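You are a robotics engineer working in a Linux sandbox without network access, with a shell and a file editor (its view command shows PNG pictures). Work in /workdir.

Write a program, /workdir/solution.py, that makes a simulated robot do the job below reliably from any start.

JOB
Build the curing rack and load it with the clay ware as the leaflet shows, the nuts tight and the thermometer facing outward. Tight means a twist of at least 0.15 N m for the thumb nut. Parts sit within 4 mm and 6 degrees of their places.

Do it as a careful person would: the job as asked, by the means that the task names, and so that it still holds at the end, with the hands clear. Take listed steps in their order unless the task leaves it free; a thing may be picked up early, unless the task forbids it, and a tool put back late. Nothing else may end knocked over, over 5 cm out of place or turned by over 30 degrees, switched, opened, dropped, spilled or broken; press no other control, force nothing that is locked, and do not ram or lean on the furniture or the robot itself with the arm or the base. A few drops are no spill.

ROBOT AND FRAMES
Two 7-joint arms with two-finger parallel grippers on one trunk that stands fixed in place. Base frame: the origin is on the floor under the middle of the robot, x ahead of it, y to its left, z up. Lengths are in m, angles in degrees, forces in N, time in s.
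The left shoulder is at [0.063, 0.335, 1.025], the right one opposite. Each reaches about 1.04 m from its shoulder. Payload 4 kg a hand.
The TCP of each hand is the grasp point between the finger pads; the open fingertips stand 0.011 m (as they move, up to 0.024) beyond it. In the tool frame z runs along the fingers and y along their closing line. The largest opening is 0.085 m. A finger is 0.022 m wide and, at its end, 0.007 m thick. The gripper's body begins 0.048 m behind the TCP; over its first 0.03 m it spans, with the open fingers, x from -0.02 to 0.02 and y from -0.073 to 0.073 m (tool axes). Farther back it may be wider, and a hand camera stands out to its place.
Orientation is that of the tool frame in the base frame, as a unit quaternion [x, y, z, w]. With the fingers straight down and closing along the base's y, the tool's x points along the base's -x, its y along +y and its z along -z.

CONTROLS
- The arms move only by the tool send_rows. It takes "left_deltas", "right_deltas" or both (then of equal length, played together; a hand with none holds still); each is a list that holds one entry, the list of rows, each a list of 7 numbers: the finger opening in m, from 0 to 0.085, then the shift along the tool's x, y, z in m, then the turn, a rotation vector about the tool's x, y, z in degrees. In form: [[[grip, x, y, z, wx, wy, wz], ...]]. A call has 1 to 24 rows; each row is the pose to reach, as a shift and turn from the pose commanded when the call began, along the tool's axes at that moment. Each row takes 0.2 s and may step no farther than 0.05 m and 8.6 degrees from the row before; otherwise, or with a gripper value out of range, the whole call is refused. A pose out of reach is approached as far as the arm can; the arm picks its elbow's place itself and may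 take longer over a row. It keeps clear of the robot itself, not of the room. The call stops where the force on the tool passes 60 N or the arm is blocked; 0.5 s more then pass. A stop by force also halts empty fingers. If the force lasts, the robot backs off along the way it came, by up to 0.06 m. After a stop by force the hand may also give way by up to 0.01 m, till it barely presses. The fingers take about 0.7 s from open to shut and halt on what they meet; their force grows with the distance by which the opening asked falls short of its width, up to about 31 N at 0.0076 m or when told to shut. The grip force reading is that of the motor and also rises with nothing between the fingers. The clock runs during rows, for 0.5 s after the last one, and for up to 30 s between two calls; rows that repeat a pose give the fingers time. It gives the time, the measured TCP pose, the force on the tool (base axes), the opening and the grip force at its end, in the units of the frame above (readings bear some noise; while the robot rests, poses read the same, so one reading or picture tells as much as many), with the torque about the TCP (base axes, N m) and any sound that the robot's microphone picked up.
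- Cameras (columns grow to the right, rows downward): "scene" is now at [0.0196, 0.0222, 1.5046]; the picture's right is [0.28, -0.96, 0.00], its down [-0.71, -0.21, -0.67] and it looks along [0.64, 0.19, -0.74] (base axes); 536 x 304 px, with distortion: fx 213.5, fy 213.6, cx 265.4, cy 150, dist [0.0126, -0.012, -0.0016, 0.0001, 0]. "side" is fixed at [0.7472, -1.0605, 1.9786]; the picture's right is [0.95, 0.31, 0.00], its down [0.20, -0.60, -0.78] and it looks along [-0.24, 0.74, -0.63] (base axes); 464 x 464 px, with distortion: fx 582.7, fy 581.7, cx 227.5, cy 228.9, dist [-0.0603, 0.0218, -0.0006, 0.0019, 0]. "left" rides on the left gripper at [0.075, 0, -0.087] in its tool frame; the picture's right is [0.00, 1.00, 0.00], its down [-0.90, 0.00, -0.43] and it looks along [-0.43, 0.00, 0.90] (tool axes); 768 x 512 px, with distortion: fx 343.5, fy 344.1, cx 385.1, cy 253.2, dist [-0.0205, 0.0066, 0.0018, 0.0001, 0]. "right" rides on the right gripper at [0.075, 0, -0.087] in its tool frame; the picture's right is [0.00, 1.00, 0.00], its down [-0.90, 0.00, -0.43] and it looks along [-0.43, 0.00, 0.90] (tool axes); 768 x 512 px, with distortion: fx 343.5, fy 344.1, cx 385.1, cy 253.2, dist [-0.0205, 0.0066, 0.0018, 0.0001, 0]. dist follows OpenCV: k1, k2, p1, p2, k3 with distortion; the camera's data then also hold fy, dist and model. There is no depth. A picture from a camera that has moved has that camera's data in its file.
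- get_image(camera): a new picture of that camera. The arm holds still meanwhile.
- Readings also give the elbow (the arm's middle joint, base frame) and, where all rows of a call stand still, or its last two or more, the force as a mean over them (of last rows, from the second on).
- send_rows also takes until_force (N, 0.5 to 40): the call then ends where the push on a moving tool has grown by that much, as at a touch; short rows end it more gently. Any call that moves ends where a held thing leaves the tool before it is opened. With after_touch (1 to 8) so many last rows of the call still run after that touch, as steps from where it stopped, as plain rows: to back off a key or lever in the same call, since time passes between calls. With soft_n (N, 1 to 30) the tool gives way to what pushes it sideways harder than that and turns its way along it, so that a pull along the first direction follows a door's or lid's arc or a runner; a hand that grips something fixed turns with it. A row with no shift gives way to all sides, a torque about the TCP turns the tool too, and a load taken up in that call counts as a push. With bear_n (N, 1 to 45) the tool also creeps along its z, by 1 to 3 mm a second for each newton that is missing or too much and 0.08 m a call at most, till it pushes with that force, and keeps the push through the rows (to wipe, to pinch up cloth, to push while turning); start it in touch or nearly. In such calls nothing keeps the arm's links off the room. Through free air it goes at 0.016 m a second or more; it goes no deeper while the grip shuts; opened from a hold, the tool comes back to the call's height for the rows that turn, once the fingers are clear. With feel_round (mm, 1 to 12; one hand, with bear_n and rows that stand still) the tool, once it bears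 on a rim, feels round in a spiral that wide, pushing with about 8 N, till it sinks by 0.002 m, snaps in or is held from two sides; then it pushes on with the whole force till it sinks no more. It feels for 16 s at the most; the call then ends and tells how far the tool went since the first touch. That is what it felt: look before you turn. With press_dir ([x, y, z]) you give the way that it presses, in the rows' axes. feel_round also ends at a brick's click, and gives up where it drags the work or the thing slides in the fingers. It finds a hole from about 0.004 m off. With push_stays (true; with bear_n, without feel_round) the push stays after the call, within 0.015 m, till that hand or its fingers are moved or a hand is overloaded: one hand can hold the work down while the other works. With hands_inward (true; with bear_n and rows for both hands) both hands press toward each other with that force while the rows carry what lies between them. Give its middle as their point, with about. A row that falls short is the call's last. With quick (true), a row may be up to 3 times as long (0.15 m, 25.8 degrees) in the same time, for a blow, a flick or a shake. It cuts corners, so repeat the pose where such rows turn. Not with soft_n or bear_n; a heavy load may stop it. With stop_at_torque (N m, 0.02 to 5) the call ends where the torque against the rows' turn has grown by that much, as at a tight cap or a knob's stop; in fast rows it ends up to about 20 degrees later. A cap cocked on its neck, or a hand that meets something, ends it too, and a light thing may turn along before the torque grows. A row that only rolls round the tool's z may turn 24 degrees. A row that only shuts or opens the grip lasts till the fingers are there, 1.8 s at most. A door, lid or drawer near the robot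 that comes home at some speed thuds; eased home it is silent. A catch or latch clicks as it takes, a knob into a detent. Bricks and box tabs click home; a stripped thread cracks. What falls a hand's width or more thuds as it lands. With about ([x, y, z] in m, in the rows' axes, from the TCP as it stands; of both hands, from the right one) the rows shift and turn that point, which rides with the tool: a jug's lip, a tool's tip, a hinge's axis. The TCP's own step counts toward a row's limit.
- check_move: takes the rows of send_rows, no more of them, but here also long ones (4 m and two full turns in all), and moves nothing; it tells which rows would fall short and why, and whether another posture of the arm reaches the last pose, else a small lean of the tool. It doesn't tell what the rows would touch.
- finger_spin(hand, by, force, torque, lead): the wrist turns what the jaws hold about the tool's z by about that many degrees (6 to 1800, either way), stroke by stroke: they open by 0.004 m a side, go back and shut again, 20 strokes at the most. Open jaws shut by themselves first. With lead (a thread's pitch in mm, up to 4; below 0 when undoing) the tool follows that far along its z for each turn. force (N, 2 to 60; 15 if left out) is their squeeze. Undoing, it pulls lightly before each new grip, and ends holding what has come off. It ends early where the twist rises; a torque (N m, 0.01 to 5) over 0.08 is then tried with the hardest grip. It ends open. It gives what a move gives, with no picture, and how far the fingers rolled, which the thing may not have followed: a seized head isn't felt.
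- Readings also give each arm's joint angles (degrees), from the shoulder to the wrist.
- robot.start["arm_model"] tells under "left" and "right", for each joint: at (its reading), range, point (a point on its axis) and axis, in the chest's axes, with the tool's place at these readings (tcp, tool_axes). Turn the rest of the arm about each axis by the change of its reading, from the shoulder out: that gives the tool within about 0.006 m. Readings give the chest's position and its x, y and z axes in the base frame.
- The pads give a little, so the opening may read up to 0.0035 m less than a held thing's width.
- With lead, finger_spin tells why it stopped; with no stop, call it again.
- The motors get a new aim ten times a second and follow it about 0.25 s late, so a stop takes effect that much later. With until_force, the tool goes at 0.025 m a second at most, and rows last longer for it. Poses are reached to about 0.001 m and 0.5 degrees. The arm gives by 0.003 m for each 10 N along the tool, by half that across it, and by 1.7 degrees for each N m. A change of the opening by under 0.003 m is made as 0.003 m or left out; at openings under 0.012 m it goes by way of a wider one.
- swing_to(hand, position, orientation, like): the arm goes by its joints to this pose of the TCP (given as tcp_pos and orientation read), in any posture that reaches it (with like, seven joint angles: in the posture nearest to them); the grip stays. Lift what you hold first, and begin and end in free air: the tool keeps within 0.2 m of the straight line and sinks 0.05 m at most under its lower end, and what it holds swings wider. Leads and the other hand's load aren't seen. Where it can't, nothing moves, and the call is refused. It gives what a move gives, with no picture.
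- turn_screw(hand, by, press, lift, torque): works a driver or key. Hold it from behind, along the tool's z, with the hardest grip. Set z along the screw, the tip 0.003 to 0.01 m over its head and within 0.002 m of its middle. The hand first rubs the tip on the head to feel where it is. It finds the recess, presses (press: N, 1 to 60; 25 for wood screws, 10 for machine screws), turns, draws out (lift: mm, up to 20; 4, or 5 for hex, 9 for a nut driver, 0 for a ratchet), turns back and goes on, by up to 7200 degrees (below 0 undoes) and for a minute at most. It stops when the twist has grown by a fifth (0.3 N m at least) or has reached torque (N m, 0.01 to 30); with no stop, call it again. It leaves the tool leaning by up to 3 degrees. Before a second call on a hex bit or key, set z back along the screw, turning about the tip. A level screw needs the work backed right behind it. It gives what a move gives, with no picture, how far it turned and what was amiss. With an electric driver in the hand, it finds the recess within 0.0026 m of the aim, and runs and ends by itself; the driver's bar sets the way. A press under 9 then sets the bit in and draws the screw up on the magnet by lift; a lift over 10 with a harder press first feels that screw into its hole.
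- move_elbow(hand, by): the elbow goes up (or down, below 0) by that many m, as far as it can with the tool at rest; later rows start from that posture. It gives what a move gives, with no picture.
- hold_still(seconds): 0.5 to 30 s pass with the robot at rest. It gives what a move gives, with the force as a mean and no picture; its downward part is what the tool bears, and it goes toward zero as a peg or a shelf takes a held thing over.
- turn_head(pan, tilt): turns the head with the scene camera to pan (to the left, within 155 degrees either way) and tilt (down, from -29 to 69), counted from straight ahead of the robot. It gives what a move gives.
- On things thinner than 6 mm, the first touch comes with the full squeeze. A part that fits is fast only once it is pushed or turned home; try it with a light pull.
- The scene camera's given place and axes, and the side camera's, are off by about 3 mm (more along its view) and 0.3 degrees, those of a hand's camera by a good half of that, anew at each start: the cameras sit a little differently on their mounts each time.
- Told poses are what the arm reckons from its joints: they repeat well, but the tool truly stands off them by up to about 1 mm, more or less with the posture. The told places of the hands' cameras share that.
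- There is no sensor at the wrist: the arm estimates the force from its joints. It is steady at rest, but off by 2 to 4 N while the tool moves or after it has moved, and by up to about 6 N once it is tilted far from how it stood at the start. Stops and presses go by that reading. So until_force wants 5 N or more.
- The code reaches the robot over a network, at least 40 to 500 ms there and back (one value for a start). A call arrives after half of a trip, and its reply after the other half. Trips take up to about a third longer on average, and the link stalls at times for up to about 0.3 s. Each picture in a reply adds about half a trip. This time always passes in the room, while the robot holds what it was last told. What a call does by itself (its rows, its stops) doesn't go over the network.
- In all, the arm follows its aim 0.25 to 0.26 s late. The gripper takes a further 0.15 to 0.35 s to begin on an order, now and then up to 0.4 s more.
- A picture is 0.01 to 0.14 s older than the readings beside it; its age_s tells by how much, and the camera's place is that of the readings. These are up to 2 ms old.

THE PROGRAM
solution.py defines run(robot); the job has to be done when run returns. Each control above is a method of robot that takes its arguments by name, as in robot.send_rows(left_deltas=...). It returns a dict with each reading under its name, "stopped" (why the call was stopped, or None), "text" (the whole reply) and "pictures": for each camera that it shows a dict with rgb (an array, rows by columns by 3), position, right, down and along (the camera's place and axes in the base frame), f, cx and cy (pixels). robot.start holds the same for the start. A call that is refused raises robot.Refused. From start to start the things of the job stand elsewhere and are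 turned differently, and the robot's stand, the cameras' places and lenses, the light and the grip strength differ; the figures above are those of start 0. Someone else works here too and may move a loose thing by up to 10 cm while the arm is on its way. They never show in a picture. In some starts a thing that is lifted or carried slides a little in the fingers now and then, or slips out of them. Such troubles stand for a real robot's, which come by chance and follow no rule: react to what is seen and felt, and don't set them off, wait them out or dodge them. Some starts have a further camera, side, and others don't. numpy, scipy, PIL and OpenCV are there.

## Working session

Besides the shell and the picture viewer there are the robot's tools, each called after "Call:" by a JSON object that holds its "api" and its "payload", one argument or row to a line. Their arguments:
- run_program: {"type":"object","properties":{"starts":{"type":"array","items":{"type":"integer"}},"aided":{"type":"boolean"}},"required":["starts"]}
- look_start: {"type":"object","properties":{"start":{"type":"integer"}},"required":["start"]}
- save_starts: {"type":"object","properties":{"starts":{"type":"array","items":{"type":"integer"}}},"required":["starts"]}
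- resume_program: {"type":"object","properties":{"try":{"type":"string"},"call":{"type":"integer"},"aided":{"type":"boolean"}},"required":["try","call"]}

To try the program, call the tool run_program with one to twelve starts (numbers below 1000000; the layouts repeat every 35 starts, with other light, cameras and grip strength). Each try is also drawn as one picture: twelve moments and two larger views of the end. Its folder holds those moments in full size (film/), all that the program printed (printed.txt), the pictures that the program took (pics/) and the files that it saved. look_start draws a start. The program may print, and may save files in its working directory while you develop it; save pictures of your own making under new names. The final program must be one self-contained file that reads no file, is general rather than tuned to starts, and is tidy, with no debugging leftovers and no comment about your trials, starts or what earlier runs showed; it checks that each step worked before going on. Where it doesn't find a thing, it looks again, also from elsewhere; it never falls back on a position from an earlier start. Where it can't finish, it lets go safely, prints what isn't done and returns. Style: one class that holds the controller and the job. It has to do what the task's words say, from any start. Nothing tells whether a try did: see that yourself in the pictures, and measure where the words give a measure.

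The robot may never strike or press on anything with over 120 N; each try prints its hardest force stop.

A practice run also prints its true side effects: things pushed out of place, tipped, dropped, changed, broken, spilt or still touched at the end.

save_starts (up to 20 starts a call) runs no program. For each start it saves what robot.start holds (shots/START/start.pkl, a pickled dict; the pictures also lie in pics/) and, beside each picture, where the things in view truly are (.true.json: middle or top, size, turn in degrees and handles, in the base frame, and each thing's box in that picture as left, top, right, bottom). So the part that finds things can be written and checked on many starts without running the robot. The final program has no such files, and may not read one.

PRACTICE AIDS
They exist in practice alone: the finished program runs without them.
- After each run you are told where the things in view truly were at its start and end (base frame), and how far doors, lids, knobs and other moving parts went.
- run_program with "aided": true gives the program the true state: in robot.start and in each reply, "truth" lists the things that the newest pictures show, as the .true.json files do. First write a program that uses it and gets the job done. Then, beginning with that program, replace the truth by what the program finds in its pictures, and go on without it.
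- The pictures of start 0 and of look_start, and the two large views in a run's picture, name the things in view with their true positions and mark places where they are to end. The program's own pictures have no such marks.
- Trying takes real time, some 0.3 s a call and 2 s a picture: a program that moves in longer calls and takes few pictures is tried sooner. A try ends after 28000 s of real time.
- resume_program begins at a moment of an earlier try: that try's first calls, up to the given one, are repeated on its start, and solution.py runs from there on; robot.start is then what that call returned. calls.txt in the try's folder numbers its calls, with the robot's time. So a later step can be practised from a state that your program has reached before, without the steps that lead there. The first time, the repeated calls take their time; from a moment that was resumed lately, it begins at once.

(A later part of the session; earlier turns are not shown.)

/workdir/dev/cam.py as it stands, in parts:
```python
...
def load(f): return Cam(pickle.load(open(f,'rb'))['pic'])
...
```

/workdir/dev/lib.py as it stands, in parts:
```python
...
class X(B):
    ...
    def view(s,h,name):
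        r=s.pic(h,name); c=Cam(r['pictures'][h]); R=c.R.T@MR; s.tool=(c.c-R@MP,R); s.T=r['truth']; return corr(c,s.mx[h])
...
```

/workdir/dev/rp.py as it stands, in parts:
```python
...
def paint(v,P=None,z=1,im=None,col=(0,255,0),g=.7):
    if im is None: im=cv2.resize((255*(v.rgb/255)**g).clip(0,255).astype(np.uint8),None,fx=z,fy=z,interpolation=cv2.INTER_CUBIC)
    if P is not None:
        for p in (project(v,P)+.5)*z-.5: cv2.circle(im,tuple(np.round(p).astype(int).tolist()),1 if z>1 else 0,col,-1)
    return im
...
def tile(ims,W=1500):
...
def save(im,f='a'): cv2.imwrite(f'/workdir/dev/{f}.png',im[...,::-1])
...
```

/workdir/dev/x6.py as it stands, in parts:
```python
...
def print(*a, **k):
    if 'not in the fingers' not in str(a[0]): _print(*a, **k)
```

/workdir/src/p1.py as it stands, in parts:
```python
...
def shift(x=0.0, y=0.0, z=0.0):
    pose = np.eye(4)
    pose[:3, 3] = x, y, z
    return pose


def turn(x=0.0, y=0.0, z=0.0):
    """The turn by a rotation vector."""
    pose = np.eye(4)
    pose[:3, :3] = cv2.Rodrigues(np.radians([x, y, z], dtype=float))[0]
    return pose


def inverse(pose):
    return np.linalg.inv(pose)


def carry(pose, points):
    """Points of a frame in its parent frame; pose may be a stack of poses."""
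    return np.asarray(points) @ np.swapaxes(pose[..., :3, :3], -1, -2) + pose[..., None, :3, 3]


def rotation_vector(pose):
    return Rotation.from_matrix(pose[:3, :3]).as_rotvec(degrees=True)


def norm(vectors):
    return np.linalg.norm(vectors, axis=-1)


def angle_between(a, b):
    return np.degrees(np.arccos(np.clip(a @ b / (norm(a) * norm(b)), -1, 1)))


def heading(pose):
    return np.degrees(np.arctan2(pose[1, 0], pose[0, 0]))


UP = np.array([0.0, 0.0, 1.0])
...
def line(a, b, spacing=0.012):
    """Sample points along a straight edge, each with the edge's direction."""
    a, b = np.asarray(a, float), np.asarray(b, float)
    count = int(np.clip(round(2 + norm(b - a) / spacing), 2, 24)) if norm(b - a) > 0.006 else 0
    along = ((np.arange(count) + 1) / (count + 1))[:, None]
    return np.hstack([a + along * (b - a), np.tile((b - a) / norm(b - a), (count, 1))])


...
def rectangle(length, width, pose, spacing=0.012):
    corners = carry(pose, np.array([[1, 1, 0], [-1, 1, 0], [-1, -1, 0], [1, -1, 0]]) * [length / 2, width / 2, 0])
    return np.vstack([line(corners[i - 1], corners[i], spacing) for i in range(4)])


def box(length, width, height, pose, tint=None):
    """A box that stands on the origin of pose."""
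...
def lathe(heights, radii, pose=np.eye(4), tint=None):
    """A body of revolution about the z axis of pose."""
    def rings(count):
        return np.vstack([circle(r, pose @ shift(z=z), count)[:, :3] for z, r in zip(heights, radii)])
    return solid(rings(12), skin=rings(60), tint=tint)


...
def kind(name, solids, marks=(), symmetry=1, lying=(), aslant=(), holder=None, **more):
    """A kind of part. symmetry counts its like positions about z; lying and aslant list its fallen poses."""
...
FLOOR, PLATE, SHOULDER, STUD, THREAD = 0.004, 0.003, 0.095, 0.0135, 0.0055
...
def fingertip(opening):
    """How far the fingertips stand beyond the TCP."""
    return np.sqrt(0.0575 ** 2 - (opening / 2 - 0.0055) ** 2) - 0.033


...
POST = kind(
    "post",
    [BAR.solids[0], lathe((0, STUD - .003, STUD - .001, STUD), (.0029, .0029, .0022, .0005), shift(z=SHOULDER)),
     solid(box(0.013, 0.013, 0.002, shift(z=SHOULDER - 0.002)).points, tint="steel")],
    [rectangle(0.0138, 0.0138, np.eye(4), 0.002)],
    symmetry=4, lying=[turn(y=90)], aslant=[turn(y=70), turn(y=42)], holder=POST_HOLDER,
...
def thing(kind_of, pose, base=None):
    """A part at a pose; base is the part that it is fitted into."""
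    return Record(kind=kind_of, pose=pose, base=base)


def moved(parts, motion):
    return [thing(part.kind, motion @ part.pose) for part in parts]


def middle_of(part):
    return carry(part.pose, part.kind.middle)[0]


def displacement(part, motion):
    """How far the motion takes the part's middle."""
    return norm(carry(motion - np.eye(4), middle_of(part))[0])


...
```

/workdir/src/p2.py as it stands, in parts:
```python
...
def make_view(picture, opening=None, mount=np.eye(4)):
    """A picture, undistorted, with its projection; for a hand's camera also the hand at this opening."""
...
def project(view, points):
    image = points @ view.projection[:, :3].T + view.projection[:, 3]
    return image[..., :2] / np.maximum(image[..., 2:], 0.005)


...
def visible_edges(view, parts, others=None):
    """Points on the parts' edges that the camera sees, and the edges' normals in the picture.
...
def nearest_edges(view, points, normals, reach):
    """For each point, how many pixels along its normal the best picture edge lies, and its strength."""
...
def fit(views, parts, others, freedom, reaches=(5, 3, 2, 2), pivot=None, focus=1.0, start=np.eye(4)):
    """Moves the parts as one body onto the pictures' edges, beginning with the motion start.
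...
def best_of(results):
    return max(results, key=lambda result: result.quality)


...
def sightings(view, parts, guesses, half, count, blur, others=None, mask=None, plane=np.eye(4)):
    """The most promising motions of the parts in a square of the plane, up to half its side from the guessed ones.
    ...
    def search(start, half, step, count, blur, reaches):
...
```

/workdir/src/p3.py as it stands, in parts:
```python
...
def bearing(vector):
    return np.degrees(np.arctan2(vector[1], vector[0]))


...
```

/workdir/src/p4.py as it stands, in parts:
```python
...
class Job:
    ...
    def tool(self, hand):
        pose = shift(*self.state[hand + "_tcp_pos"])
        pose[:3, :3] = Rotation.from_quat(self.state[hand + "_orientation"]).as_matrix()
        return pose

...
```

```bash
cd /workdir/dev && export OMP_NUM_THREADS=1 OPENBLAS_NUM_THREADS=1 && cat > r12.py <<'EOF'
from rp import *
L=[c for c in pickle.load(open('r11.pkl','rb')) if not (c[0].startswith('036_start20') and not c[0].endswith(' 64'))]
HELD=kind("post",POST.solids,[rectangle(0.0138,0.0138,shift(z=z),0.002) for z in (0,SHOULDER)]+[line((x,y,0),(x,y,SHOULDER),.008) for x in (-.0069,.0069) for y in (-.0069,.0069)][:int(sys.argv[2])],width=.014)
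def in_hand2(view, part):
    def merit(result):
        slide = norm(carry(result.motion - np.eye(4), carry(part.pose, part.kind.points))).max()
        eye,pad=carry(inverse(result.motion @ part.pose), [view.eye,pivot[:3,3]])
        edge_on = abs(eye[:2]).max() < 0.009
        off=norm((pad-carry(inverse(part.pose),pivot[:3,3])[0])[:2])
        return result.quality - min(25 * slide, 0.2) - 0.3 * edge_on - min(float(sys.argv[3])*off,.3)
    part=thing(HELD,part.pose)
    pivot, pads = view.tool @ shift(z=fingertip(part.kind.width) - 0.01), view.tool @ turn(x=90)
    firm = fit([view], [part], [], [0.0006, 0.0004, 0.0006, 0.3, 0.7, 0.3], (4, 3, 2, 2), pivot)
    angles = (0, -5, 5, -10, 10, -16, 16)
    pitches = [pivot @ turn(y=angle) @ inverse(pivot) for angle in angles]
    slips = sightings(view, [part], pitches, 0.014, 12, 1.5, [], plane=pads)
    sunk = [pivot @ turn(y=angle) @ inverse(pivot) @ shift(z=-drop) for angle in range(-12, 13, 2) for drop in np.arange(0,.04,.003)]
    slips += sightings(view, [part], sunk, 0.0015, 10, 1.5, [], plane=pads)
    starts = [(pitch, (8, 5, 3, 2, 2)) for pitch in pitches] + [(slip, (4, 3, 2, 2)) for slip in slips]
    loose = max((fit([view], [part], [], [0.002, 0.0004, 0.002, 0.5, 3, 1], reaches, pivot, start=start)
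                 for start, reaches in starts), key=merit)
    return (loose if merit(loose) > merit(firm) + 0.16 else firm).motion
rng=np.random.default_rng(0); E=[]
for name,pic,M,pose,c,tilt in L[int(sys.argv[1])::2]:
    v=make_view(pic,.014,M); v0=make_view(pic,None,M); p=thing(POST,pose); s=norm(c-middle_of(p))
    pivot=v.tool@shift(z=fingertip(.014)-.01)
    trials=[p]
    if s<.004 and pose[2,2]>.9: trials.append(moved([p],shift(z=rng.uniform(.003,.03))@pivot@turn(y=rng.uniform(-6,6))@inverse(pivot))[0])
    for k,p in enumerate(trials):
        out=f'{name} k{k} s{s*1000:.0f} T{tilt}'; es=[]
        for f,w in ((in_hand,v),(in_hand2,v0)):
            t0=time.time(); q=moved([p],f(w,p))[0]; e=(middle_of(q)-c)*1000; a=angle_between(q.pose[:3,2],UP)
            out+=f' | {e.round(1)} t{a:.1f}'; es+=[norm(e),abs(a-tilt)]
        E.append([k+2*(s>.004)]+es+[time.time()-t0])
        if es[2]>3 or es[3]>1.6 or s>.004: print(out,flush=True)
E=np.array(E)
for k in (0,1,2):
    e=E[E[:,0]==k]; print(k,len(e),'median',np.median(e[:,1:],0).round(2),'bad',(e[:,1]>3.5).sum(),(e[:,3]>3.5).sum())
EOF
(python3 r12.py 0 0 40 > o1.txt &) ; python3 r12.py 1 0 40 > o2.txt; sleep 15; cat o1.txt o2.txt
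```

```text
020_start0 62 k0 s3 T11 | [-5.1  6.6 11.3] t16.5 | [-0.2  1.1 18.3] t3.7
020_start0 62 k1 s3 T11 | [-3.1  4.4 16.7] t14.5 | [ 0.4  0.7 23.1] t2.2
020_start0 70 k0 s3 T9 | [-0.5  1.6  2.2] t4.3 | [0.5 0.6 3. ] t1.1
020_start0 70 k1 s3 T9 | [-2.3  4.1 16.2] t10.3 | [-0.6  1.8  2. ] t4.5
020_start14 52 k0 s2 T10 | [-7.2  2.4 15.3] t0.6 | [-2.4  2.1 -0.2] t14.1
020_start14 52 k1 s2 T10 | [-2.7  2.  18.6] t3.7 | [-0.8  1.8 38. ] t5.7
020_start14 69 k1 s1 T0 | [ 8.3 -0.4 21.8] t2.8 | [ 0.3  1.  -4.9] t4.3
020_start5 36 k1 s2 T0 | [-0.4 -1.7 19.4] t4.5 | [-0.5 -1.4 19.1] t4.6
028_start0 33 k0 s12 T0 | [0.8 0.  0.4] t0.2 | [-0.1  1.  -1.6] t0.7
028_start0 46 k1 s1 T0 | [-1.3 -1.7 12.9] t9.1 | [-1.4 -1.5 -2.6] t1.2
028_start14 41 k1 s2 T0 | [ -5.1   1.1 -11.5] t2.6 | [-1.8  0.9 -4.3] t1.1
028_start14 56 k1 s2 T0 | [-1.6  1.6 -4.1] t0.5 | [-2.   1.8 -5.3] t0.6
028_start2 37 k1 s1 T0 | [-1.9  0.5 -4. ] t1.2 | [-1.6  0.5 -3.5] t1.0
028_start3 38 k1 s1 T0 | [0.2 0.3 0.7] t0.2 | [ 0.1  2.3 -2. ] t1.0
028_start50 39 k1 s1 T0 | [-0.7  6.9  6.8] t10.1 | [ 0.1  0.  23. ] t1.2
034_start0 44 k1 s2 T0 | [-4.6 -5.  10.6] t12.8 | [-1.  -1.9 -2.3] t0.4
034_start14 37 k1 s2 T0 | [-3.9  1.7 -9.2] t1.8 | [0.3 1.2 4.4] t3.8
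034_start14 46 k1 s2 T1 | [ -5.9   1.9 -10.2] t1.5 | [-2.6  1.8 -3.5] t0.1
036_start20 64 k0 s9 T80 | [ 0.5  0.2 -2.3] t83.2 | [-0.2  1.7  8.7] t89.6
036_start3 173 k0 s8 T1 | [-0.4  0.8 -1. ] t1.5 | [-5.5  0.2 -5.2] t1.1
036_start3 193 k0 s3 T0 | [ 0.2  0.6 -2.6] t0.1 | [-0.1  0.5 -3.1] t0.2
036_start3 193 k1 s3 T0 | [-1.9  0.1 10.3] t9.4 | [-0.3  0.4 -3.5] t0.4
037_start3 46 k0 s1 T1 | [ 0.6  1.1 -0.1] t0.8 | [ 0.6  4.1 -1.5] t0.7
037_start3 46 k1 s1 T1 | [ 0.6  4.  -1.6] t0.9 | [ 0.5  2.1 -1.9] t3.5
037_start3 129 k1 s2 T0 | [-5.4  1.6 11.7] t11.5 | [-1.9  1.8 -2.3] t0.4
038_start74 32 k1 s1 T0 | [ 0.4 -0.8 11.3] t2.5 | [ 0.5 -0.8 11.2] t2.6
038_start76 36 k1 s1 T0 | [-0.6  0.2 -1.4] t0.3 | [-1.8  0.4 -3.7] t0.8
038_start76 49 k1 s2 T0 | [ 1.6 -0.9 20.7] t5.6 | [ 1.7 -1.  20.7] t5.4
038_start76 62 k0 s21 T6 | [ 1.3  4.1 -3.7] t0.5 | [ 1.7  6.6 20. ] t12.4
038_start76 72 k0 s7 T3 | [ 0.5 -0.9 -6.5] t3.0 | [ 0.5  0.8 -1.5] t0.5
039_start72 38 k1 s1 T0 | [-2.8 -0.2 -6. ] t1.7 | [-1.2  0.  -2.9] t1.0
039_start72 51 k0 s2 T0 | [0.4 0.6 2.2] t0.2 | [0.2 0.6 0.5] t1.8
039_start72 51 k1 s2 T0 | [ 0.5 -6.8 -1.9] t4.4 | [ 0.4  0.3 -1.1] t3.2
039_start81 44 k1 s1 T0 | [-2.1 -0.4 -3.2] t0.7 | [-2.  -0.5 -2.9] t0.6
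039_start81 57 k1 s2 T0 | [-0.8  0.7  0.2] t0.2 | [-0.9 -1.   0.5] t1.6
039_start84 46 k1 s2 T0 | [-4.1  1.2 -7.5] t2.4 | [-2.1  1.3 -3.4] t1.4
039_start84 60 k1 s1 T0 | [-0.2  0.6  7. ] t2.4 | [-0.2  0.6  7. ] t2.3
041_start114 174 k0 s10 T1 | [-3.6  2.5 -8.8] t0.7 | [-1.7  1.2 -3.6] t0.7
0 45 median [1.21 0.34 1.1  0.29 0.5 ] bad 4 2
1 45 median [6.98 1.33 2.94 0.67 0.47] bad 31 17
2 6 median [3.99 0.39 5.89 1.64 0.5 ] bad 3 4
020_start0 71 k1 s3 T9 | [ 0.2  0.9 -1.7] t9.7 | [  0.6  -0.  -10.2] t5.3
020_start14 92 k0 s2 T9 | [-8.6  1.9 15.4] t0.7 | [ -2.    0.7 -11.9] t16.9
020_start14 92 k1 s2 T9 | [ 2.6 -0.1 25.4] t6.2 | [ 1.7  0.1 34.9] t0.2
025_start3 50 k1 s1 T1 | [ 1.7  0.6 13.5] t4.8 | [-1.4  0.8 -3.5] t3.1
028_start14 48 k1 s1 T0 | [-3.3  1.5 -4.6] t0.9 | [-0.6  1.1  4.9] t0.9
028_start2 31 k1 s0 T0 | [1.9 0.1 2.2] t0.7 | [-1.2  0.1 -3.3] t1.3
028_start2 43 k1 s1 T1 | [ 0.7 -0.5  4.5] t4.6 | [ 0.7 -0.5  4.3] t4.5
028_start3 30 k1 s1 T0 | [-3.9  0.5 -9.6] t2.0 | [-1.2  0.4 -5.2] t0.5
028_start3 46 k1 s1 T0 | [ -6.    0.1 -11.3] t3.0 | [-1.7  0.6 -2.6] t1.1
028_start50 45 k1 s1 T0 | [0.  0.4 0.7] t0.2 | [-3.7 -0.2 -7. ] t1.9
034_start14 43 k1 s1 T0 | [-2.3  1.4 -4.3] t1.0 | [-2.   1.4 -3.7] t0.8
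034_start14 52 k1 s1 T1 | [-0.   0.7  2.4] t0.9 | [-2.   1.  -5.5] t0.4
036_start3 169 k0 s9 T0 | [-0.1  0.7  0. ] t0.5 | [-6.4  0.5 -6.1] t0.3
036_start3 189 k1 s2 T1 | [-0.6  0.4 -2.9] t1.7 | [-0.5  0.4 -3.5] t1.4
036_start3 197 k0 s3 T0 | [ 0.3  1.5 -2.6] t0.2 | [ 0.   1.4 -3.1] t0.1
036_start3 197 k1 s3 T0 | [-2.   1.  10.2] t9.2 | [-0.3  1.3 -3.5] t0.3
037_start20 159 k0 s6 T84 | [-1.2  0.7 -0.8] t84.0 | [-1.4  0.8 -0.8] t83.9
037_start3 49 k0 s0 T1 | [ 0.3  0.3 -0.3] t0.8 | [ 0.6  3.  -1.7] t0.6
037_start3 49 k1 s0 T1 | [ 0.5  3.1 -1.8] t0.4 | [ 0.6  3.  -1.7] t0.5
038_start0 48 k1 s1 T0 | [-4.5 -4.8 10.5] t12.3 | [-1.8 -2.4 -3. ] t1.1
038_start71 39 k1 s2 T0 | [ 3.6 -7.  14.4] t5.1 | [-0.5  0.9 19.3] t4.6
038_start74 41 k1 s2 T0 | [ 0.6 -0.7  1.1] t0.5 | [-1.2  1.7 -3.1] t0.9
038_start76 43 k1 s1 T1 | [-5.2  0.5 11.7] t9.8 | [-1.6 -0.  -3.4] t0.4
038_start76 57 k0 s20 T5 | [ 0.5 -0.9  0.4] t5.3 | [  1.9   7.7 -15.8] t11.0
038_start76 67 k0 s8 T4 | [2.  6.7 5. ] t11.4 | [1.9 6.7 5.2] t11.3
038_start78 50 k1 s1 T0 | [-4.7  0.4 -8.9] t2.3 | [-2.1  0.4 -3.8] t1.2
039_start72 45 k1 s1 T1 | [-3.7  0.5 -7.7] t2.3 | [-2.2  0.5 -4.6] t1.6
039_start81 50 k1 s1 T0 | [-0.5 -0.7  6.3] t6.1 | [-2.1 -0.6 -2.1] t0.4
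039_start84 54 k1 s1 T1 | [-1.8  0.3 -2.2] t0.3 | [-2.1  0.7 -2.9] t0.3
041_start114 140 k0 s24 T1 | [ 1.5 -2.  10.6] t0.4 | [-0.3 -0.6 24.2] t0.2
0 45 median [1.05 0.37 1.17 0.38 0.48] bad 3 2
1 42 median [5.44 1.49 3.13 0.58 0.47] bad 25 18
2 5 median [1.66 0.51 8.85 0.78 0.46] bad 2 4
```

```bash
cd /workdir/dev && export OMP_NUM_THREADS=1 OPENBLAS_NUM_THREADS=1 && cat > r13.py <<'EOF'
from rp import *
L={c[0]:c for c in pickle.load(open('r11.pkl','rb'))}
print(list(L))
HELD=kind("post",POST.solids,[rectangle(0.0138,0.0138,shift(z=z),0.002) for z in (0,SHOULDER)],width=.014)
ims=[]
for k in sys.argv[1:]:
    name,pic,M,pose,c,tilt=L[k.replace(':',' ')]
    v=make_view(pic,None,M); p=thing(HELD,pose); pivot=v.tool@shift(z=fingertip(.014)-.01)
    p.pose=shift(z=c[2]-middle_of(p)[2])@p.pose
    q=moved([p],fit([v],[p],[],[0.0006,0.0004,0.0002,0.3,0.7,0.3],(4,3,2,2),pivot).motion)[0]
    g=(inverse(pose)@v.tool); print(name,'pitch',round(np.degrees(np.arctan2(g[2,0],-g[2,2]))))
    ims.append(paint(v,visible_edges(v,[q],[])[0],3)[200*3:510*3,345*3:425*3])
save(tile(ims,1800),'a')
EOF
python3 r13.py 028_start3:30 028_start50:39 038_start74:32 038_start76:49 039_start72:45 039_start81:50 039_start84:60
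```

```text
['020_start0 62', '020_start0 63', '020_start0 70', '020_start0 71', '020_start14 52', '020_start14 53', '020_start14 69', '020_start14 92', '020_start5 36', '025_start3 50', '028_start0 33', '028_start0 41', '028_start0 46', '028_start0 54', '028_start0 63', '028_start14 32', '028_start14 41', '028_start14 48', '028_start14 56', '028_start2 31', '028_start2 37', '028_start2 43', '028_start2 52', '028_start20 29', '028_start20 36', '028_start20 43', '028_start20 50', '028_start3 30', '028_start3 38', '028_start3 46', '028_start3 54', '028_start50 31', '028_start50 39', '028_start50 45', '028_start50 52', '034_start0 36', '034_start0 44', '034_start0 52', '034_start0 58', '034_start14 31', '034_start14 37', '034_start14 43', '034_start14 46', '034_start14 52', '036_start20 57', '036_start20 64', '036_start20 69', '036_start20 75', '036_start20 80', '036_start20 87', '036_start20 92', '036_start20 99', '036_start20 105', '036_start20 115', '036_start20 120', '036_start20 143', '036_start20 148', '036_start20 155', '036_start20 161', '036_start3 169', '036_start3 173', '036_start3 181', '036_start3 185', '036_start3 189', '036_start3 193', '036_start3 197', '037_start20 42', '037_start20 159', '037_start20 166', '037_start20 178', '037_start20 183', '037_start3 40', '037_start3 46', '037_start3 49', '037_start3 129', '038_start0 35', '038_start0 43', '038_start0 48', '038_start0 56', '038_start0 65', '038_start71 32', '038_start71 39', '038_start71 45', '038_start71 53', '038_start74 32', '038_start74 41', '038_start74 49', '038_start74 56', '038_start76 36', '038_start76 43', '038_start76 49', '038_start76 57', '038_start76 62', '038_start76 67', '038_start76 72', '038_start76 87', '038_start76 92', '038_start78 37', '038_start78 42', '038_start78 50', '038_start78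 57', '039_start72 33', '039_start72 38', '039_start72 45', '039_start72 51', '039_start81 37', '039_start81 44', '039_start81 50', '039_start81 57', '039_start84 39', '039_start84 46', '039_start84 54', '039_start84 60', '041_start114 140', '041_start114 174']
028_start3 30 pitch 10
028_start50 39 pitch 10
038_start74 32 pitch 10
038_start76 49 pitch 10
039_start72 45 pitch 10
039_start81 50 pitch 10
039_start84 60 pitch 10
```

View /workdir/dev/a.png

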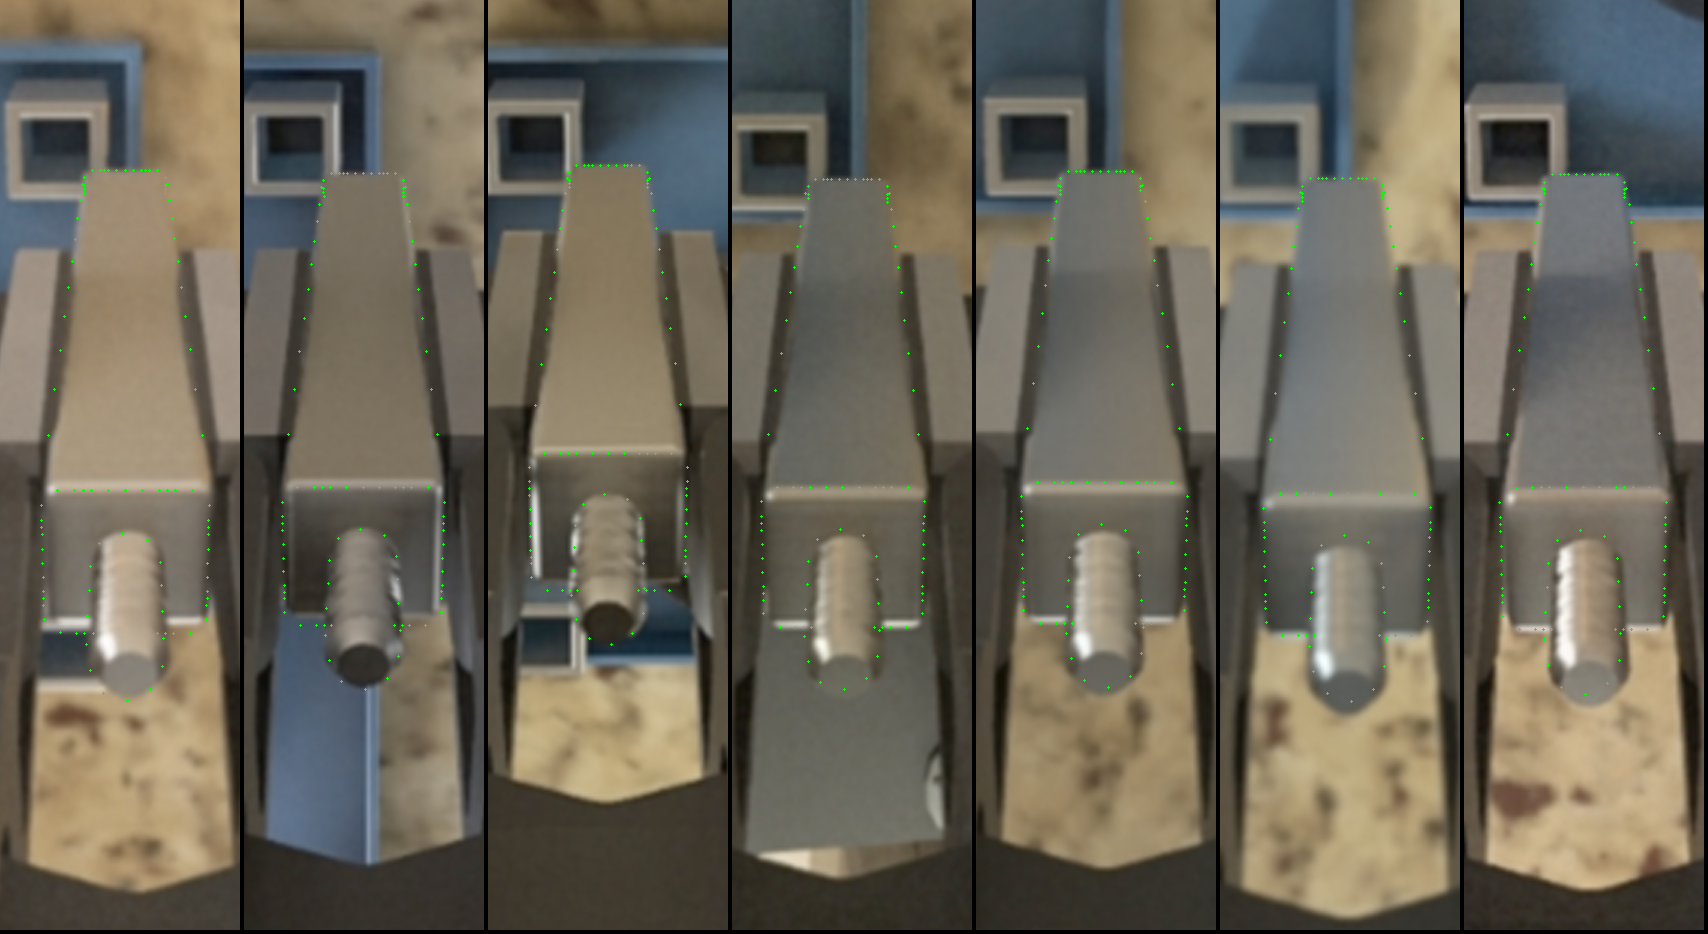

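```bash
cd /workdir/dev && export OMP_NUM_THREADS=1 OPENBLAS_NUM_THREADS=1 && cat > r14.py <<'EOF'
from rp import *
L=[c for c in pickle.load(open('r11.pkl','rb')) if c[3][2,2]>.99 and c[5]<=1 and norm(c[4]-middle_of(thing(POST,c[3])))<.0025 and int(c[0][:3])>=28]
print(len(L)); out={}
for name,pic,M,pose,c,tilt in L:
    v=make_view(pic,.014,M); p=thing(POST,pose); pivot=v.tool@shift(z=fingertip(.014)-.01)
    q=moved([p],fit([v],[p],[],[0.0006,0.0004,0.0006,0.3,0.7,0.3],(4,3,2,2),pivot).motion)[0]
    g=inverse(pose)@v.tool; pitch=round(np.degrees(np.arctan2(g[2,0],-g[2,2]))/10)*10
    e=carry(inverse(q.pose),v.eye)[0]; P=q.pose@turn(z=round(bearing(e)/90)*90)   # +x faces the camera
    h=.0069
    groups={'side low':[((h,s*h,z),(0,s,0)) for s in (1,-1) for z in (.005,.01,.015,.02)],
      'side mid':[((h,s*h,z),(0,s,0)) for s in (1,-1) for z in (.055,.06,.065,.07,.075)],
      'foot':[((h,y,0),(0,0,-1)) for y in (-.004,0,.004)],
      'topnear':[((h,y,SHOULDER),(1,0,0)) for y in (-.004,0,.004)],
      'topfar':[((-h,y,SHOULDER),(-1,0,0)) for y in (-.005,.005)],
      'topside':[((x,s*h,SHOULDER),(0,s,0)) for s in (1,-1) for x in (-.003,0,.003)],
      'stud':[((0,s*.0029,SHOULDER+z),(0,s,0)) for s in (1,-1) for z in (.004,.006,.008)],
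      'tip':[((-.002,0,SHOULDER+STUD),(-1,0,0))]}
    for k,G in groups.items():
        pts=carry(P,[a for a,b in G]); ways=np.array([b for a,b in G])@P[:3,:3].T
        d=project(v,pts+1e-4*ways)-project(v,pts); n=d/norm(d)[:,None]
        off,st=nearest_edges(v,pts,n,4)
        out.setdefault((k,pitch),[]).append((np.median(off/norm(d)*.1),np.median(st),np.median(off)))
for k in sorted(out):
    a=np.array(out[k])
    if len(a)>2: print(k,len(a),'mm',np.percentile(a[:,0],[15,50,85]).round(2),'px',np.percentile(a[:,2],[15,50,85]).round(1),'strength',np.percentile(a[:,1],[10,50]).round(1))
EOF
python3 r14.py; cd ../runs; python3 - <<'EOF'
import re,glob,numpy as np
for lg in sorted(glob.glob('03[489]*/log.txt')):
    L=open(lg).read().split('\n'); out=[]
    for i,l in enumerate(L):
        m=re.search(r'measure_load v\d+ (SLID )?post.*in\[\s*(\S+)\s+(\S+)\s+(\S+)\s*\]',l)
        if m:
            zs=[]
            for k in L[i+1:i+40]:
                if 'fill' in k or 'measure_load' in k: break
                z=re.search(r'until_fo=6.0.* z(\S+) F',k)
                if z: zs.append(z[1])
            out.append(('S' if m[1] else '')+f'{m[2]},{m[4]}:'+'/'.join(zs[:8]))
    print(lg[:12],' '.join(out)[:200])
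EOF
```

```text
75
('foot', -50) 3 mm [0.02 0.05 0.08] px [0.  0.1 0.2] strength [37.  44.7]
('foot', 0) 14 mm [-0.16  0.05  0.09] px [-0.1  0.   0.1] strength [12.1 29.9]
('foot', 10) 33 mm [-0.25 -0.02  0.1 ] px [-0.1 -0.   0.1] strength [ 2.2 20.8]
('foot', 20) 17 mm [-0.18  0.11  0.58] px [-0.1  0.   0.2] strength [ 6.9 25.5]
('foot', 30) 3 mm [0.64 0.88 1.58] px [0.1 0.1 0.1] strength [25.8 26.9]
('side low', -50) 3 mm [-0.28 -0.14 -0.04] px [-0.7 -0.3 -0.1] strength [29.5 69. ]
('side low', 0) 14 mm [-0.13  0.01  0.11] px [-0.3  0.   0.2] strength [16.1 30.6]
('side low', 10) 33 mm [-0.46 -0.26 -0.09] px [-0.9 -0.5 -0.2] strength [ 5.5 15.6]
('side low', 20) 17 mm [-0.2  -0.1   0.01] px [-0.4 -0.2  0. ] strength [15.5 23. ]
('side low', 30) 3 mm [0.49 1.27 1.68] px [1.  2.6 3.3] strength [18.9 20.2]
('side mid', -50) 3 mm [-0.91 -0.81 -0.58] px [-2.5 -2.2 -1.5] strength [26.3 26.4]
('side mid', 0) 14 mm [-0.75 -0.65 -0.56] px [-2.3 -1.9 -1.7] strength [20.9 23.5]
('side mid', 10) 33 mm [-0.72 -0.6  -0.25] px [-2.2 -1.8 -0.7] strength [11.7 21. ]
('side mid', 20) 17 mm [-0.57 -0.36 -0.2 ] px [-1.7 -1.2 -0.6] strength [14.7 20. ]
('side mid', 30) 3 mm [-0.16  0.48  0.59] px [-0.4  1.5  1.8] strength [24.7 28.8]
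('stud', -50) 3 mm [-0.4  -0.38 -0.17] px [-1.1 -1.  -0.5] strength [35.4 36.2]
('stud', 0) 14 mm [0.   0.04 0.15] px [0.  0.2 0.6] strength [12.5 34.7]
('stud', 10) 33 mm [-0.5  -0.21  0.12] px [-2.1 -0.9  0.5] strength [24.  43.4]
('stud', 20) 17 mm [0.06 0.13 0.19] px [0.3 0.6 0.8] strength [34.  59.8]
('stud', 30) 3 mm [0.21 0.23 0.27] px [0.9 1.  1.1] strength [30.8 35. ]
('tip', -50) 3 mm [-110679.78      -4.66      -1.91] px [-101581.2      -4.3      -1.8] strength [0. 0.]
('tip', 0) 14 mm [-1.18 -0.95  0.24] px [-3.4 -2.6  0.7] strength [ 0.4 12.9]
('tip', 10) 33 mm [-0.95 -0.86  0.27] px [-3.6 -3.2  1. ] strength [ 0.3 17.8]
('tip', 20) 17 mm [-0.76 -0.42 -0.14] px [-3.3 -1.9 -0.6] strength [ 9.4 22.7]
('tip', 30) 3 mm [0.04 0.11 0.5 ] px [0.2 0.5 2.4] strength [4.  6.4]
('topfar', -50) 3 mm [-4982358.54       -4.26       -4.21] px [-2822278.4       -2.3       -2.3] strength [ 8.9 44.5]
('topfar', 0) 14 mm [-1.07 -0.81 -0.16] px [-2.7 -2.  -0.4] strength [ 9.6 14.4]
('topfar', 10) 33 mm [-1.1  -0.68 -0.39] px [-3.5 -2.2 -1.3] strength [10.6 52.2]
('topfar', 20) 17 mm [-1.06 -0.6  -0.29] px [-3.9 -2.3 -1.1] strength [ 8.4 30.6]
('topfar', 30) 3 mm [-0.33 -0.28  0.01] px [-1.3 -1.1  0. ] strength [ 9.9 12.1]
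('topnear', -50) 3 mm [-3.07 -0.24  1.93] px [-2.1 -0.2  1.3] strength [1.9 2. ]
('topnear', 0) 14 mm [0.06 0.13 0.45] px [0.2 0.4 1.3] strength [28.8 36.2]
('topnear', 10) 33 mm [-0.24 -0.1  -0.05] px [-0.9 -0.4 -0.2] strength [16.7 23.6]
('topnear', 20) 17 mm [-0.31  0.11  0.39] px [-1.2  0.4  1.5] strength [15.3 23.2]
('topnear', 30) 3 mm [0.02 0.05 0.05] px [0.1 0.2 0.2] strength [16.5 17.1]
('topside', -50) 3 mm [0.04 0.24 0.83] px [0.1 0.7 2.3] strength [30.6 43. ]
('topside', 0) 14 mm [-0.64 -0.3  -0.06] px [-2.4 -1.1 -0.2] strength [17. 23.]
('topside', 10) 33 mm [-0.35 -0.16  0.05] px [-1.4 -0.6  0.2] strength [ 7.8 14.5]
('topside', 20) 17 mm [-0.12 -0.03  0.09] px [-0.5 -0.1  0.4] strength [14.1 19.9]
('topside', 30) 3 mm [-0.11 -0.1  -0.01] px [-0.4 -0.4 -0. ] strength [52.8 55.4]
034_start0/l 0.2,18.5:0.9936 0.1,18.7:0.9935 -1.4,17.8:1.0134/1.0133/1.0139/1.0125/0.9905 -2.4,17.6:1.0121/1.0131/1.012/0.9898
034_start14/ -1.9,17.9:0.9895 -0.7,18.2:0.9912 S-3.1,21.8:0.992 S-2.1,20.4:0.9921 -1.7,18.2:0.9909
038_start0/l -0.1,17.8:0.9913 0.3,18.:1.0151/1.0151/1.0141/1.0152/1.0152/1.0145/1.0151 0.3,17.9:1.0148/1.0149/1.015/1.0151/1.0133/1.015/1.013/1.015 -0.9,18.5:1.0136/1.0138/0.9911 -1.7,18.:1.0125/1.0136/1.0129/1.01
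038_start71/ -2.3,17.8:1.0124/1.0141/0.9903 -0.7,19.:1.0146/1.015/0.9923 -1.1,17.7:1.0132/1.015/0.9909 -1.9,18.4:0.9915
038_start74/ -1.2,17.9:0.9903 S-0.4,19.9:0.9928 -2.,18.1:0.9911 -2.1,18.:1.0128/1.0128/0.9899
038_start76/ -1.6,18.5:0.9911 -2.2,18.:1.0143/1.0154/0.9915 -1.8,18.:0.9913 S-6.9,32.3:1.0318/1.0318/1.0318/1.0316/1.032/1.0316/1.0316 S-2.2,25.2:1.0176/1.0172/1.0174/1.0175/1.0174/1.0172/1.0179/1.0175 S-2.6,26.6:
038_start78/ -1.3,17.8:0.9901 -0.3,18.1:0.9917 -1.3,18.6:0.9916 -2.4,18.2:0.9907
039_start72/ -0.6,17.9:1.0128/0.9904 -1.6,18.2:1.0133/1.0143/0.9911 -1.4,17.6:0.9909 3.,17.2:0.9923
039_start81/ -0.6,18.8:0.9914 -1.3,18.5:0.9918 -0.6,17.9:0.9912 1.4,17.6:0.9905
039_start84/ 1.7,17.9:0.9887 -0.9,18.1:0.9923 -2.2,17.6:0.9914 -1.4,17.9:0.9908
```

```bash
cd /workdir/dev && export OMP_NUM_THREADS=1 OPENBLAS_NUM_THREADS=1 && cat > r15.py <<'EOF'
from rp import *
L=[c for c in pickle.load(open('r11.pkl','rb')) if c[5]<15 and (int(c[0][:3])>=28)]
W=float(sys.argv[2]); PEN=float(sys.argv[3])
HELD=kind("post",[box(W,W,SHOULDER,np.eye(4)),lathe((0,STUD-.001),(.0028,.0028),shift(z=SHOULDER))],
   [rectangle(0.0138,0.0138,np.eye(4),0.002),rectangle(W+.0002,W+.0002,shift(z=SHOULDER),0.002)])
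def post_pitch(view, part):
    def merit(result):
        return result.quality - PEN * displacement(part, result.motion) - .004*norm(rotation_vector(result.motion))
    part = thing(HELD, part.pose)
    pad = shift(*carry(view.tool, (0, 0, fingertip(POST.width) - 0.01))[0]) @ turn(z=heading(view.tool))
    starts = [pad @ shift(x) @ turn(y=angle) @ inverse(pad) for angle in range(-14, 15, 1) for x in (0, -.0015, .0015)]
    return max((fit([view], [part], [], [0.0006, 0.0004, 0.0003, 0.3, 0.7, 0.3], (3, 2, 2), pad, start=start) for start in starts), key=merit).motion
rng=np.random.default_rng(0); E=[]
for name,pic,M,pose,c,tilt in L[int(sys.argv[1])::2]:
    v=make_view(pic,.014,M); v0=make_view(pic,None,M); p=thing(POST,pose); s=norm(c-middle_of(p))
    pivot=v.tool@shift(z=fingertip(.014)-.01)
    g=inverse(pose)@v.tool; pitch=round(np.degrees(np.arctan2(g[2,0],-g[2,2]))/10)*10
    ref=moved([p],fit([v],[p],[],[0.0006,0.0004,0.0006,0.3,0.7,0.3],(4,3,2,2),pivot).motion)[0]
    up=shift(z=c[2]-middle_of(p)[2]) if s>.003 else np.eye(4)
    trials=moved([p],up)
    trials+=moved(trials,shift(*(v.tool[:2,0]*rng.uniform(-.0015,.0015)),rng.uniform(-.0007,.0007))@pivot@turn(y=rng.uniform(-8,8))@inverse(pivot))
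    for k,p in enumerate(trials):
        t0=time.time(); q=moved([p],post_pitch(v0,p))[0]; e=(middle_of(q)-c)*1000; a=angle_between(q.pose[:3,2],UP)
        f=(q.pose-ref.pose)[:3,3]@v.tool[:3,:2]*1000 if s<.003 else np.zeros(2)
        E.append([k,norm(e[:2]),abs(a-tilt),f[0],abs(f[0]),time.time()-t0])
        if norm(e[:2])>2.5 or abs(a-tilt)>1.6 or s>.004 or abs(f[0])>1: print(f'{name} pitch{pitch} k{k} s{s*1000:.0f} T{tilt} | {e.round(1)} t{a:.1f} foot{f.round(1)}',flush=True)
E=np.array(E)
for k in (0,1):
    e=E[E[:,0]==k]; print(k,len(e),'median',np.median(e[:,1:],0).round(2),'bad',(e[:,1]>2.5).sum(),(e[:,2]>1.6).sum(),(e[:,4]>1).sum())
EOF
(python3 r15.py 0 .0131 10 > o1.txt &) ; python3 r15.py 1 .0131 10 > o2.txt; sleep 8; cat o1.txt o2.txt
```

```text
028_start0 33 pitch0 k0 s12 T0 | [ 0.8 -0.1  0.1] t0.2 foot[0. 0.]
028_start0 33 pitch0 k1 s12 T0 | [ 0.6  0.2 -0.3] t0.3 foot[0. 0.]
034_start0 44 pitch0 k0 s2 T0 | [2.1 0.5 2. ] t2.0 foot[0.2 0. ]
036_start3 173 pitch0 k0 s8 T1 | [-3.8  0.2 -0.1] t6.5 foot[0. 0.]
036_start3 173 pitch0 k1 s8 T1 | [-4.6  0.5 -0.4] t7.0 foot[0. 0.]
037_start3 49 pitch-50 k0 s0 T1 | [ 0.6  3.  -0.9] t3.1 foot[ 0.4 -0.4]
037_start3 49 pitch-50 k1 s0 T1 | [ 0.6  3.2 -0.8] t3.9 foot[ 0.5 -0.5]
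038_start71 39 pitch10 k0 s2 T0 | [ 1.2 -2.6  0.7] t1.0 foot[0.1 0.3]
038_start71 39 pitch10 k1 s2 T0 | [ 1.2 -2.6  0.7] t1.0 foot[0.1 0.3]
038_start76 57 pitch20 k0 s20 T5 | [1.1 1.7 0.1] t2.6 foot[0. 0.]
038_start76 57 pitch20 k1 s20 T5 | [0.6 1.6 0.8] t8.9 foot[0. 0.]
038_start76 67 pitch20 k0 s8 T4 | [1.5 7.2 0.1] t12.1 foot[0. 0.]
038_start76 67 pitch20 k1 s8 T4 | [2.1 7.5 0.2] t7.4 foot[0. 0.]
038_start76 92 pitch-50 k1 s1 T0 | [-0.  -2.6  0.6] t2.1 foot[ 0.4 -0. ]
039_start72 51 pitch-30 k0 s2 T0 | [0.5 1.6 1.3] t1.9 foot[-0.4  0. ]
039_start72 51 pitch-30 k1 s2 T0 | [0.4 3.1 1.2] t3.8 foot[-0.7 -0. ]
039_start81 57 pitch-20 k0 s2 T0 | [-0.8 -1.7  0.8] t2.2 foot[-0.2  0. ]
039_start81 57 pitch-20 k1 s2 T0 | [-0.8 -1.7  0.8] t2.1 foot[-0.1  0. ]
041_start114 174 pitch10 k0 s10 T1 | [-0.4 -0.1  0. ] t1.3 foot[0. 0.]
041_start114 174 pitch10 k1 s10 T1 | [-0.4 -0.1  0.1] t1.3 foot[0. 0.]
0 44 median [1.04 0.42 0.08 0.13 0.53] bad 4 7 0
1 44 median [1.27 0.45 0.12 0.14 0.53] bad 6 7 0
028_start20 29 pitch30 k1 s1 T1 | [-2.6  3.   0.9] t5.1 foot[-7.6  0.2]
028_start50 31 pitch30 k0 s1 T0 | [-0.2  3.5 -0.1] t4.9 foot[-6.4  0.2]
036_start3 169 pitch0 k0 s9 T0 | [-4.6  1.1 -0. ] t6.6 foot[0. 0.]
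036_start3 169 pitch0 k1 s9 T0 | [-5.7  1.1  0.5] t8.5 foot[0. 0.]
036_start3 197 pitch0 k0 s3 T0 | [ 2.2  2.1 -0.2] t1.1 foot[0. 0.]
036_start3 197 pitch0 k1 s3 T0 | [ 1.9  2.  -0.7] t1.0 foot[0. 0.]
037_start3 46 pitch-50 k0 s1 T1 | [ 0.8  3.6 -0.7] t2.4 foot[ 0.5 -0. ]
037_start3 46 pitch-50 k1 s1 T1 | [ 0.8  3.8 -0.3] t4.1 foot[ 0.9 -0.1]
038_start76 62 pitch20 k0 s21 T6 | [ 2.1  7.3 -0. ] t14.4 foot[0. 0.]
038_start76 62 pitch20 k1 s21 T6 | [2.  7.2 0.8] t14.3 foot[0. 0.]
038_start76 72 pitch20 k0 s7 T3 | [-0.   6.2  0.1] t10.5 foot[0. 0.]
038_start76 72 pitch20 k1 s7 T3 | [0.5 5.  0.1] t4.9 foot[0. 0.]
039_start84 39 pitch-30 k1 s1 T0 | [ 1.3  0.2 -1.6] t5.6 foot[4.5 0.2]
041_start114 140 pitch10 k0 s24 T1 | [ 0.4 -1.1  0. ] t1.2 foot[0. 0.]
041_start114 140 pitch10 k1 s24 T1 | [ 0.3 -1.  -0.2] t1.2 foot[0. 0.]
0 43 median [1.2  0.54 0.09 0.14 0.54] bad 6 4 1
1 43 median [1.29 0.52 0.1  0.18 0.52] bad 6 6 2
```

```bash
cd /workdir/dev && export OMP_NUM_THREADS=1 OPENBLAS_NUM_THREADS=1 && python3 - <<'EOF'
s=open('r15.py').read()
a=s.index('def post_pitch'); b=s.index('rng=')
s=s[:a]+'''def post_pitch(view, part):
    def rated(angle):
        result = fit([view], [thing(HELD, part.pose)], [], [0.0006, 0.0004, 0.0003, 0.3, 0.7, 0.3], (3, 2, 2) if angle else (4,3,2,2), pad, start=pad @ turn(y=angle) @ inverse(pad))
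        result.quality -= min(PEN*abs(angle),.16) + .004*abs(angle)
        return result
    pad = shift(*carry(view.tool, (0, 0, fingertip(POST.width) - 0.01))[0]) @ turn(z=heading(view.tool))
    return best_of(map(rated, range(-14, 15))).motion
'''+s[b:]
open('r15.py','w').write(s)
EOF
(python3 r15.py 0 .0131 .05 > o1.txt &) ; python3 r15.py 1 .0131 .05 > o2.txt; sleep 4; cat o1.txt o2.txt; (python3 r15.py 0 .0134 .05 > o1.txt &) ; python3 r15.py 1 .0134 .05 > o2.txt; sleep 4; tail -n2 o1.txt o2.txt;  (python3 r15.py 0 .0128 .05 > o1.txt &) ; python3 r15.py 1 .0128 .05 > o2.txt; sleep 4; tail -n2 o1.txt o2.txt
```

```text
028_start0 33 pitch0 k0 s12 T0 | [ 0.8 -0.1  0.1] t0.3 foot[0. 0.]
028_start0 33 pitch0 k1 s12 T0 | [ 0.7  0.  -0.1] t0.3 foot[0. 0.]
028_start2 52 pitch20 k1 s1 T1 | [0.3 0.2 0.7] t1.8 foot[-1.3  0.1]
034_start0 44 pitch0 k1 s2 T0 | [ 0.8 -0.7  2. ] t2.7 foot[-2.3  0.1]
034_start14 46 pitch10 k1 s2 T1 | [-1.7  1.5  2. ] t5.0 foot[-5.   0.6]
036_start3 173 pitch0 k0 s8 T1 | [-5.3  0.6  0. ] t8.3 foot[0. 0.]
036_start3 173 pitch0 k1 s8 T1 | [-5.7  0.5 -0.4] t8.1 foot[0. 0.]
037_start3 49 pitch-50 k1 s0 T1 | [ 0.4  0.4 -1.6] t7.7 foot[ 5.1 -0. ]
038_start76 57 pitch20 k0 s20 T5 | [1.  3.5 0.1] t0.5 foot[0. 0.]
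038_start76 57 pitch20 k1 s20 T5 | [0.4 1.4 0.7] t6.3 foot[0. 0.]
038_start76 67 pitch20 k0 s8 T4 | [1.5 6.8 0.1] t11.7 foot[0. 0.]
038_start76 67 pitch20 k1 s8 T4 | [2.1 7.8 0.3] t6.4 foot[0. 0.]
038_start76 92 pitch-50 k1 s1 T0 | [0.3 0.9 1.4] t1.6 foot[-0.2 -0.1]
038_start78 57 pitch20 k1 s1 T0 | [-1.1  1.1  0.6] t2.5 foot[-3.3 -0.1]
039_start72 51 pitch-30 k1 s2 T0 | [0.1 1.5 1.2] t2.0 foot[-0.5 -0.1]
039_start81 44 pitch10 k1 s1 T0 | [-2.2 -0.7  0.8] t4.6 foot[-5.7  0.6]
039_start81 57 pitch-20 k1 s2 T0 | [-0.8 -1.4  0.7] t2.0 foot[-0.3  0. ]
039_start84 46 pitch10 k1 s2 T0 | [-0.3  1.   1.8] t2.2 foot[-2.9  0.2]
041_start114 174 pitch10 k0 s10 T1 | [-1.7  0.9  0.1] t1.0 foot[0. 0.]
041_start114 174 pitch10 k1 s10 T1 | [-1.8  1.   0.2] t1.0 foot[0. 0.]
0 44 median [0.9  0.31 0.07 0.08 0.19] bad 3 3 0
1 44 median [1.02 0.74 0.03 0.18 0.17] bad 2 11 7
028_start0 54 pitch10 k1 s2 T0 | [0.2 1.1 2.2] t3.1 foot[-5.   0.4]
034_start0 52 pitch10 k1 s1 T0 | [0.3 0.3 0.2] t2.5 foot[-3.3  0.4]
034_start14 52 pitch20 k1 s1 T1 | [-1.7  0.6  1.7] t3.1 foot[-3.   0.4]
036_start3 169 pitch0 k0 s9 T0 | [-6.2  1.2  0.1] t8.5 foot[0. 0.]
036_start3 169 pitch0 k1 s9 T0 | [-6.5  1.1  0.4] t7.1 foot[0. 0.]
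036_start3 197 pitch0 k1 s3 T0 | [-0.6  0.8 -0.4] t6.1 foot[0. 0.]
037_start3 129 pitch0 k1 s2 T0 | [-2.4  1.4  0.4] t3.8 foot[-5.3  0.7]
038_start76 62 pitch20 k0 s21 T6 | [2.  6.8 0. ] t13.8 foot[0. 0.]
038_start76 62 pitch20 k1 s21 T6 | [2.  7.1 0.7] t14.5 foot[0. 0.]
038_start76 72 pitch20 k0 s7 T3 | [-0.1  6.2  0.1] t10.5 foot[0. 0.]
038_start76 72 pitch20 k1 s7 T3 | [0.5 6.7 0.3] t6.8 foot[0. 0.]
039_start72 33 pitch10 k1 s0 T0 | [-1.5 -0.1  0.2] t3.6 foot[-4.5  0.3]
039_start81 50 pitch10 k1 s1 T0 | [-1.1 -0.8  1.1] t1.5 foot[-1.6  0.1]
041_start114 140 pitch10 k0 s24 T1 | [-0.1 -0.6 -0. ] t0.4 foot[0. 0.]
041_start114 140 pitch10 k1 s24 T1 | [ 0.3 -1.  -0.2] t1.2 foot[0. 0.]
0 43 median [1.02 0.42 0.08 0.08 0.18] bad 3 3 0
1 43 median [1.1  0.52 0.   0.18 0.17] bad 4 9 6
==> o1.txt <==
0 44 median [0.95 0.25 0.05 0.08 0.18] bad 3 4 1
1 44 median [1.11 0.52 0.   0.15 0.17] bad 3 9 5

==> o2.txt <==
0 43 median [0.96 0.43 0.03 0.05 0.18] bad 3 3 0
1 43 median [1.05 0.52 0.   0.1  0.17] bad 3 7 2
==> o1.txt <==
0 44 median [1.09 0.47 0.07 0.1  0.16] bad 3 4 0
1 44 median [1.08 0.77 0.03 0.18 0.14] bad 2 11 8

==> o2.txt <==
0 43 median [0.96 0.44 0.09 0.09 0.17] bad 3 3 0
1 43 median [1.1  0.66 0.01 0.13 0.15] bad 3 10 5
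```

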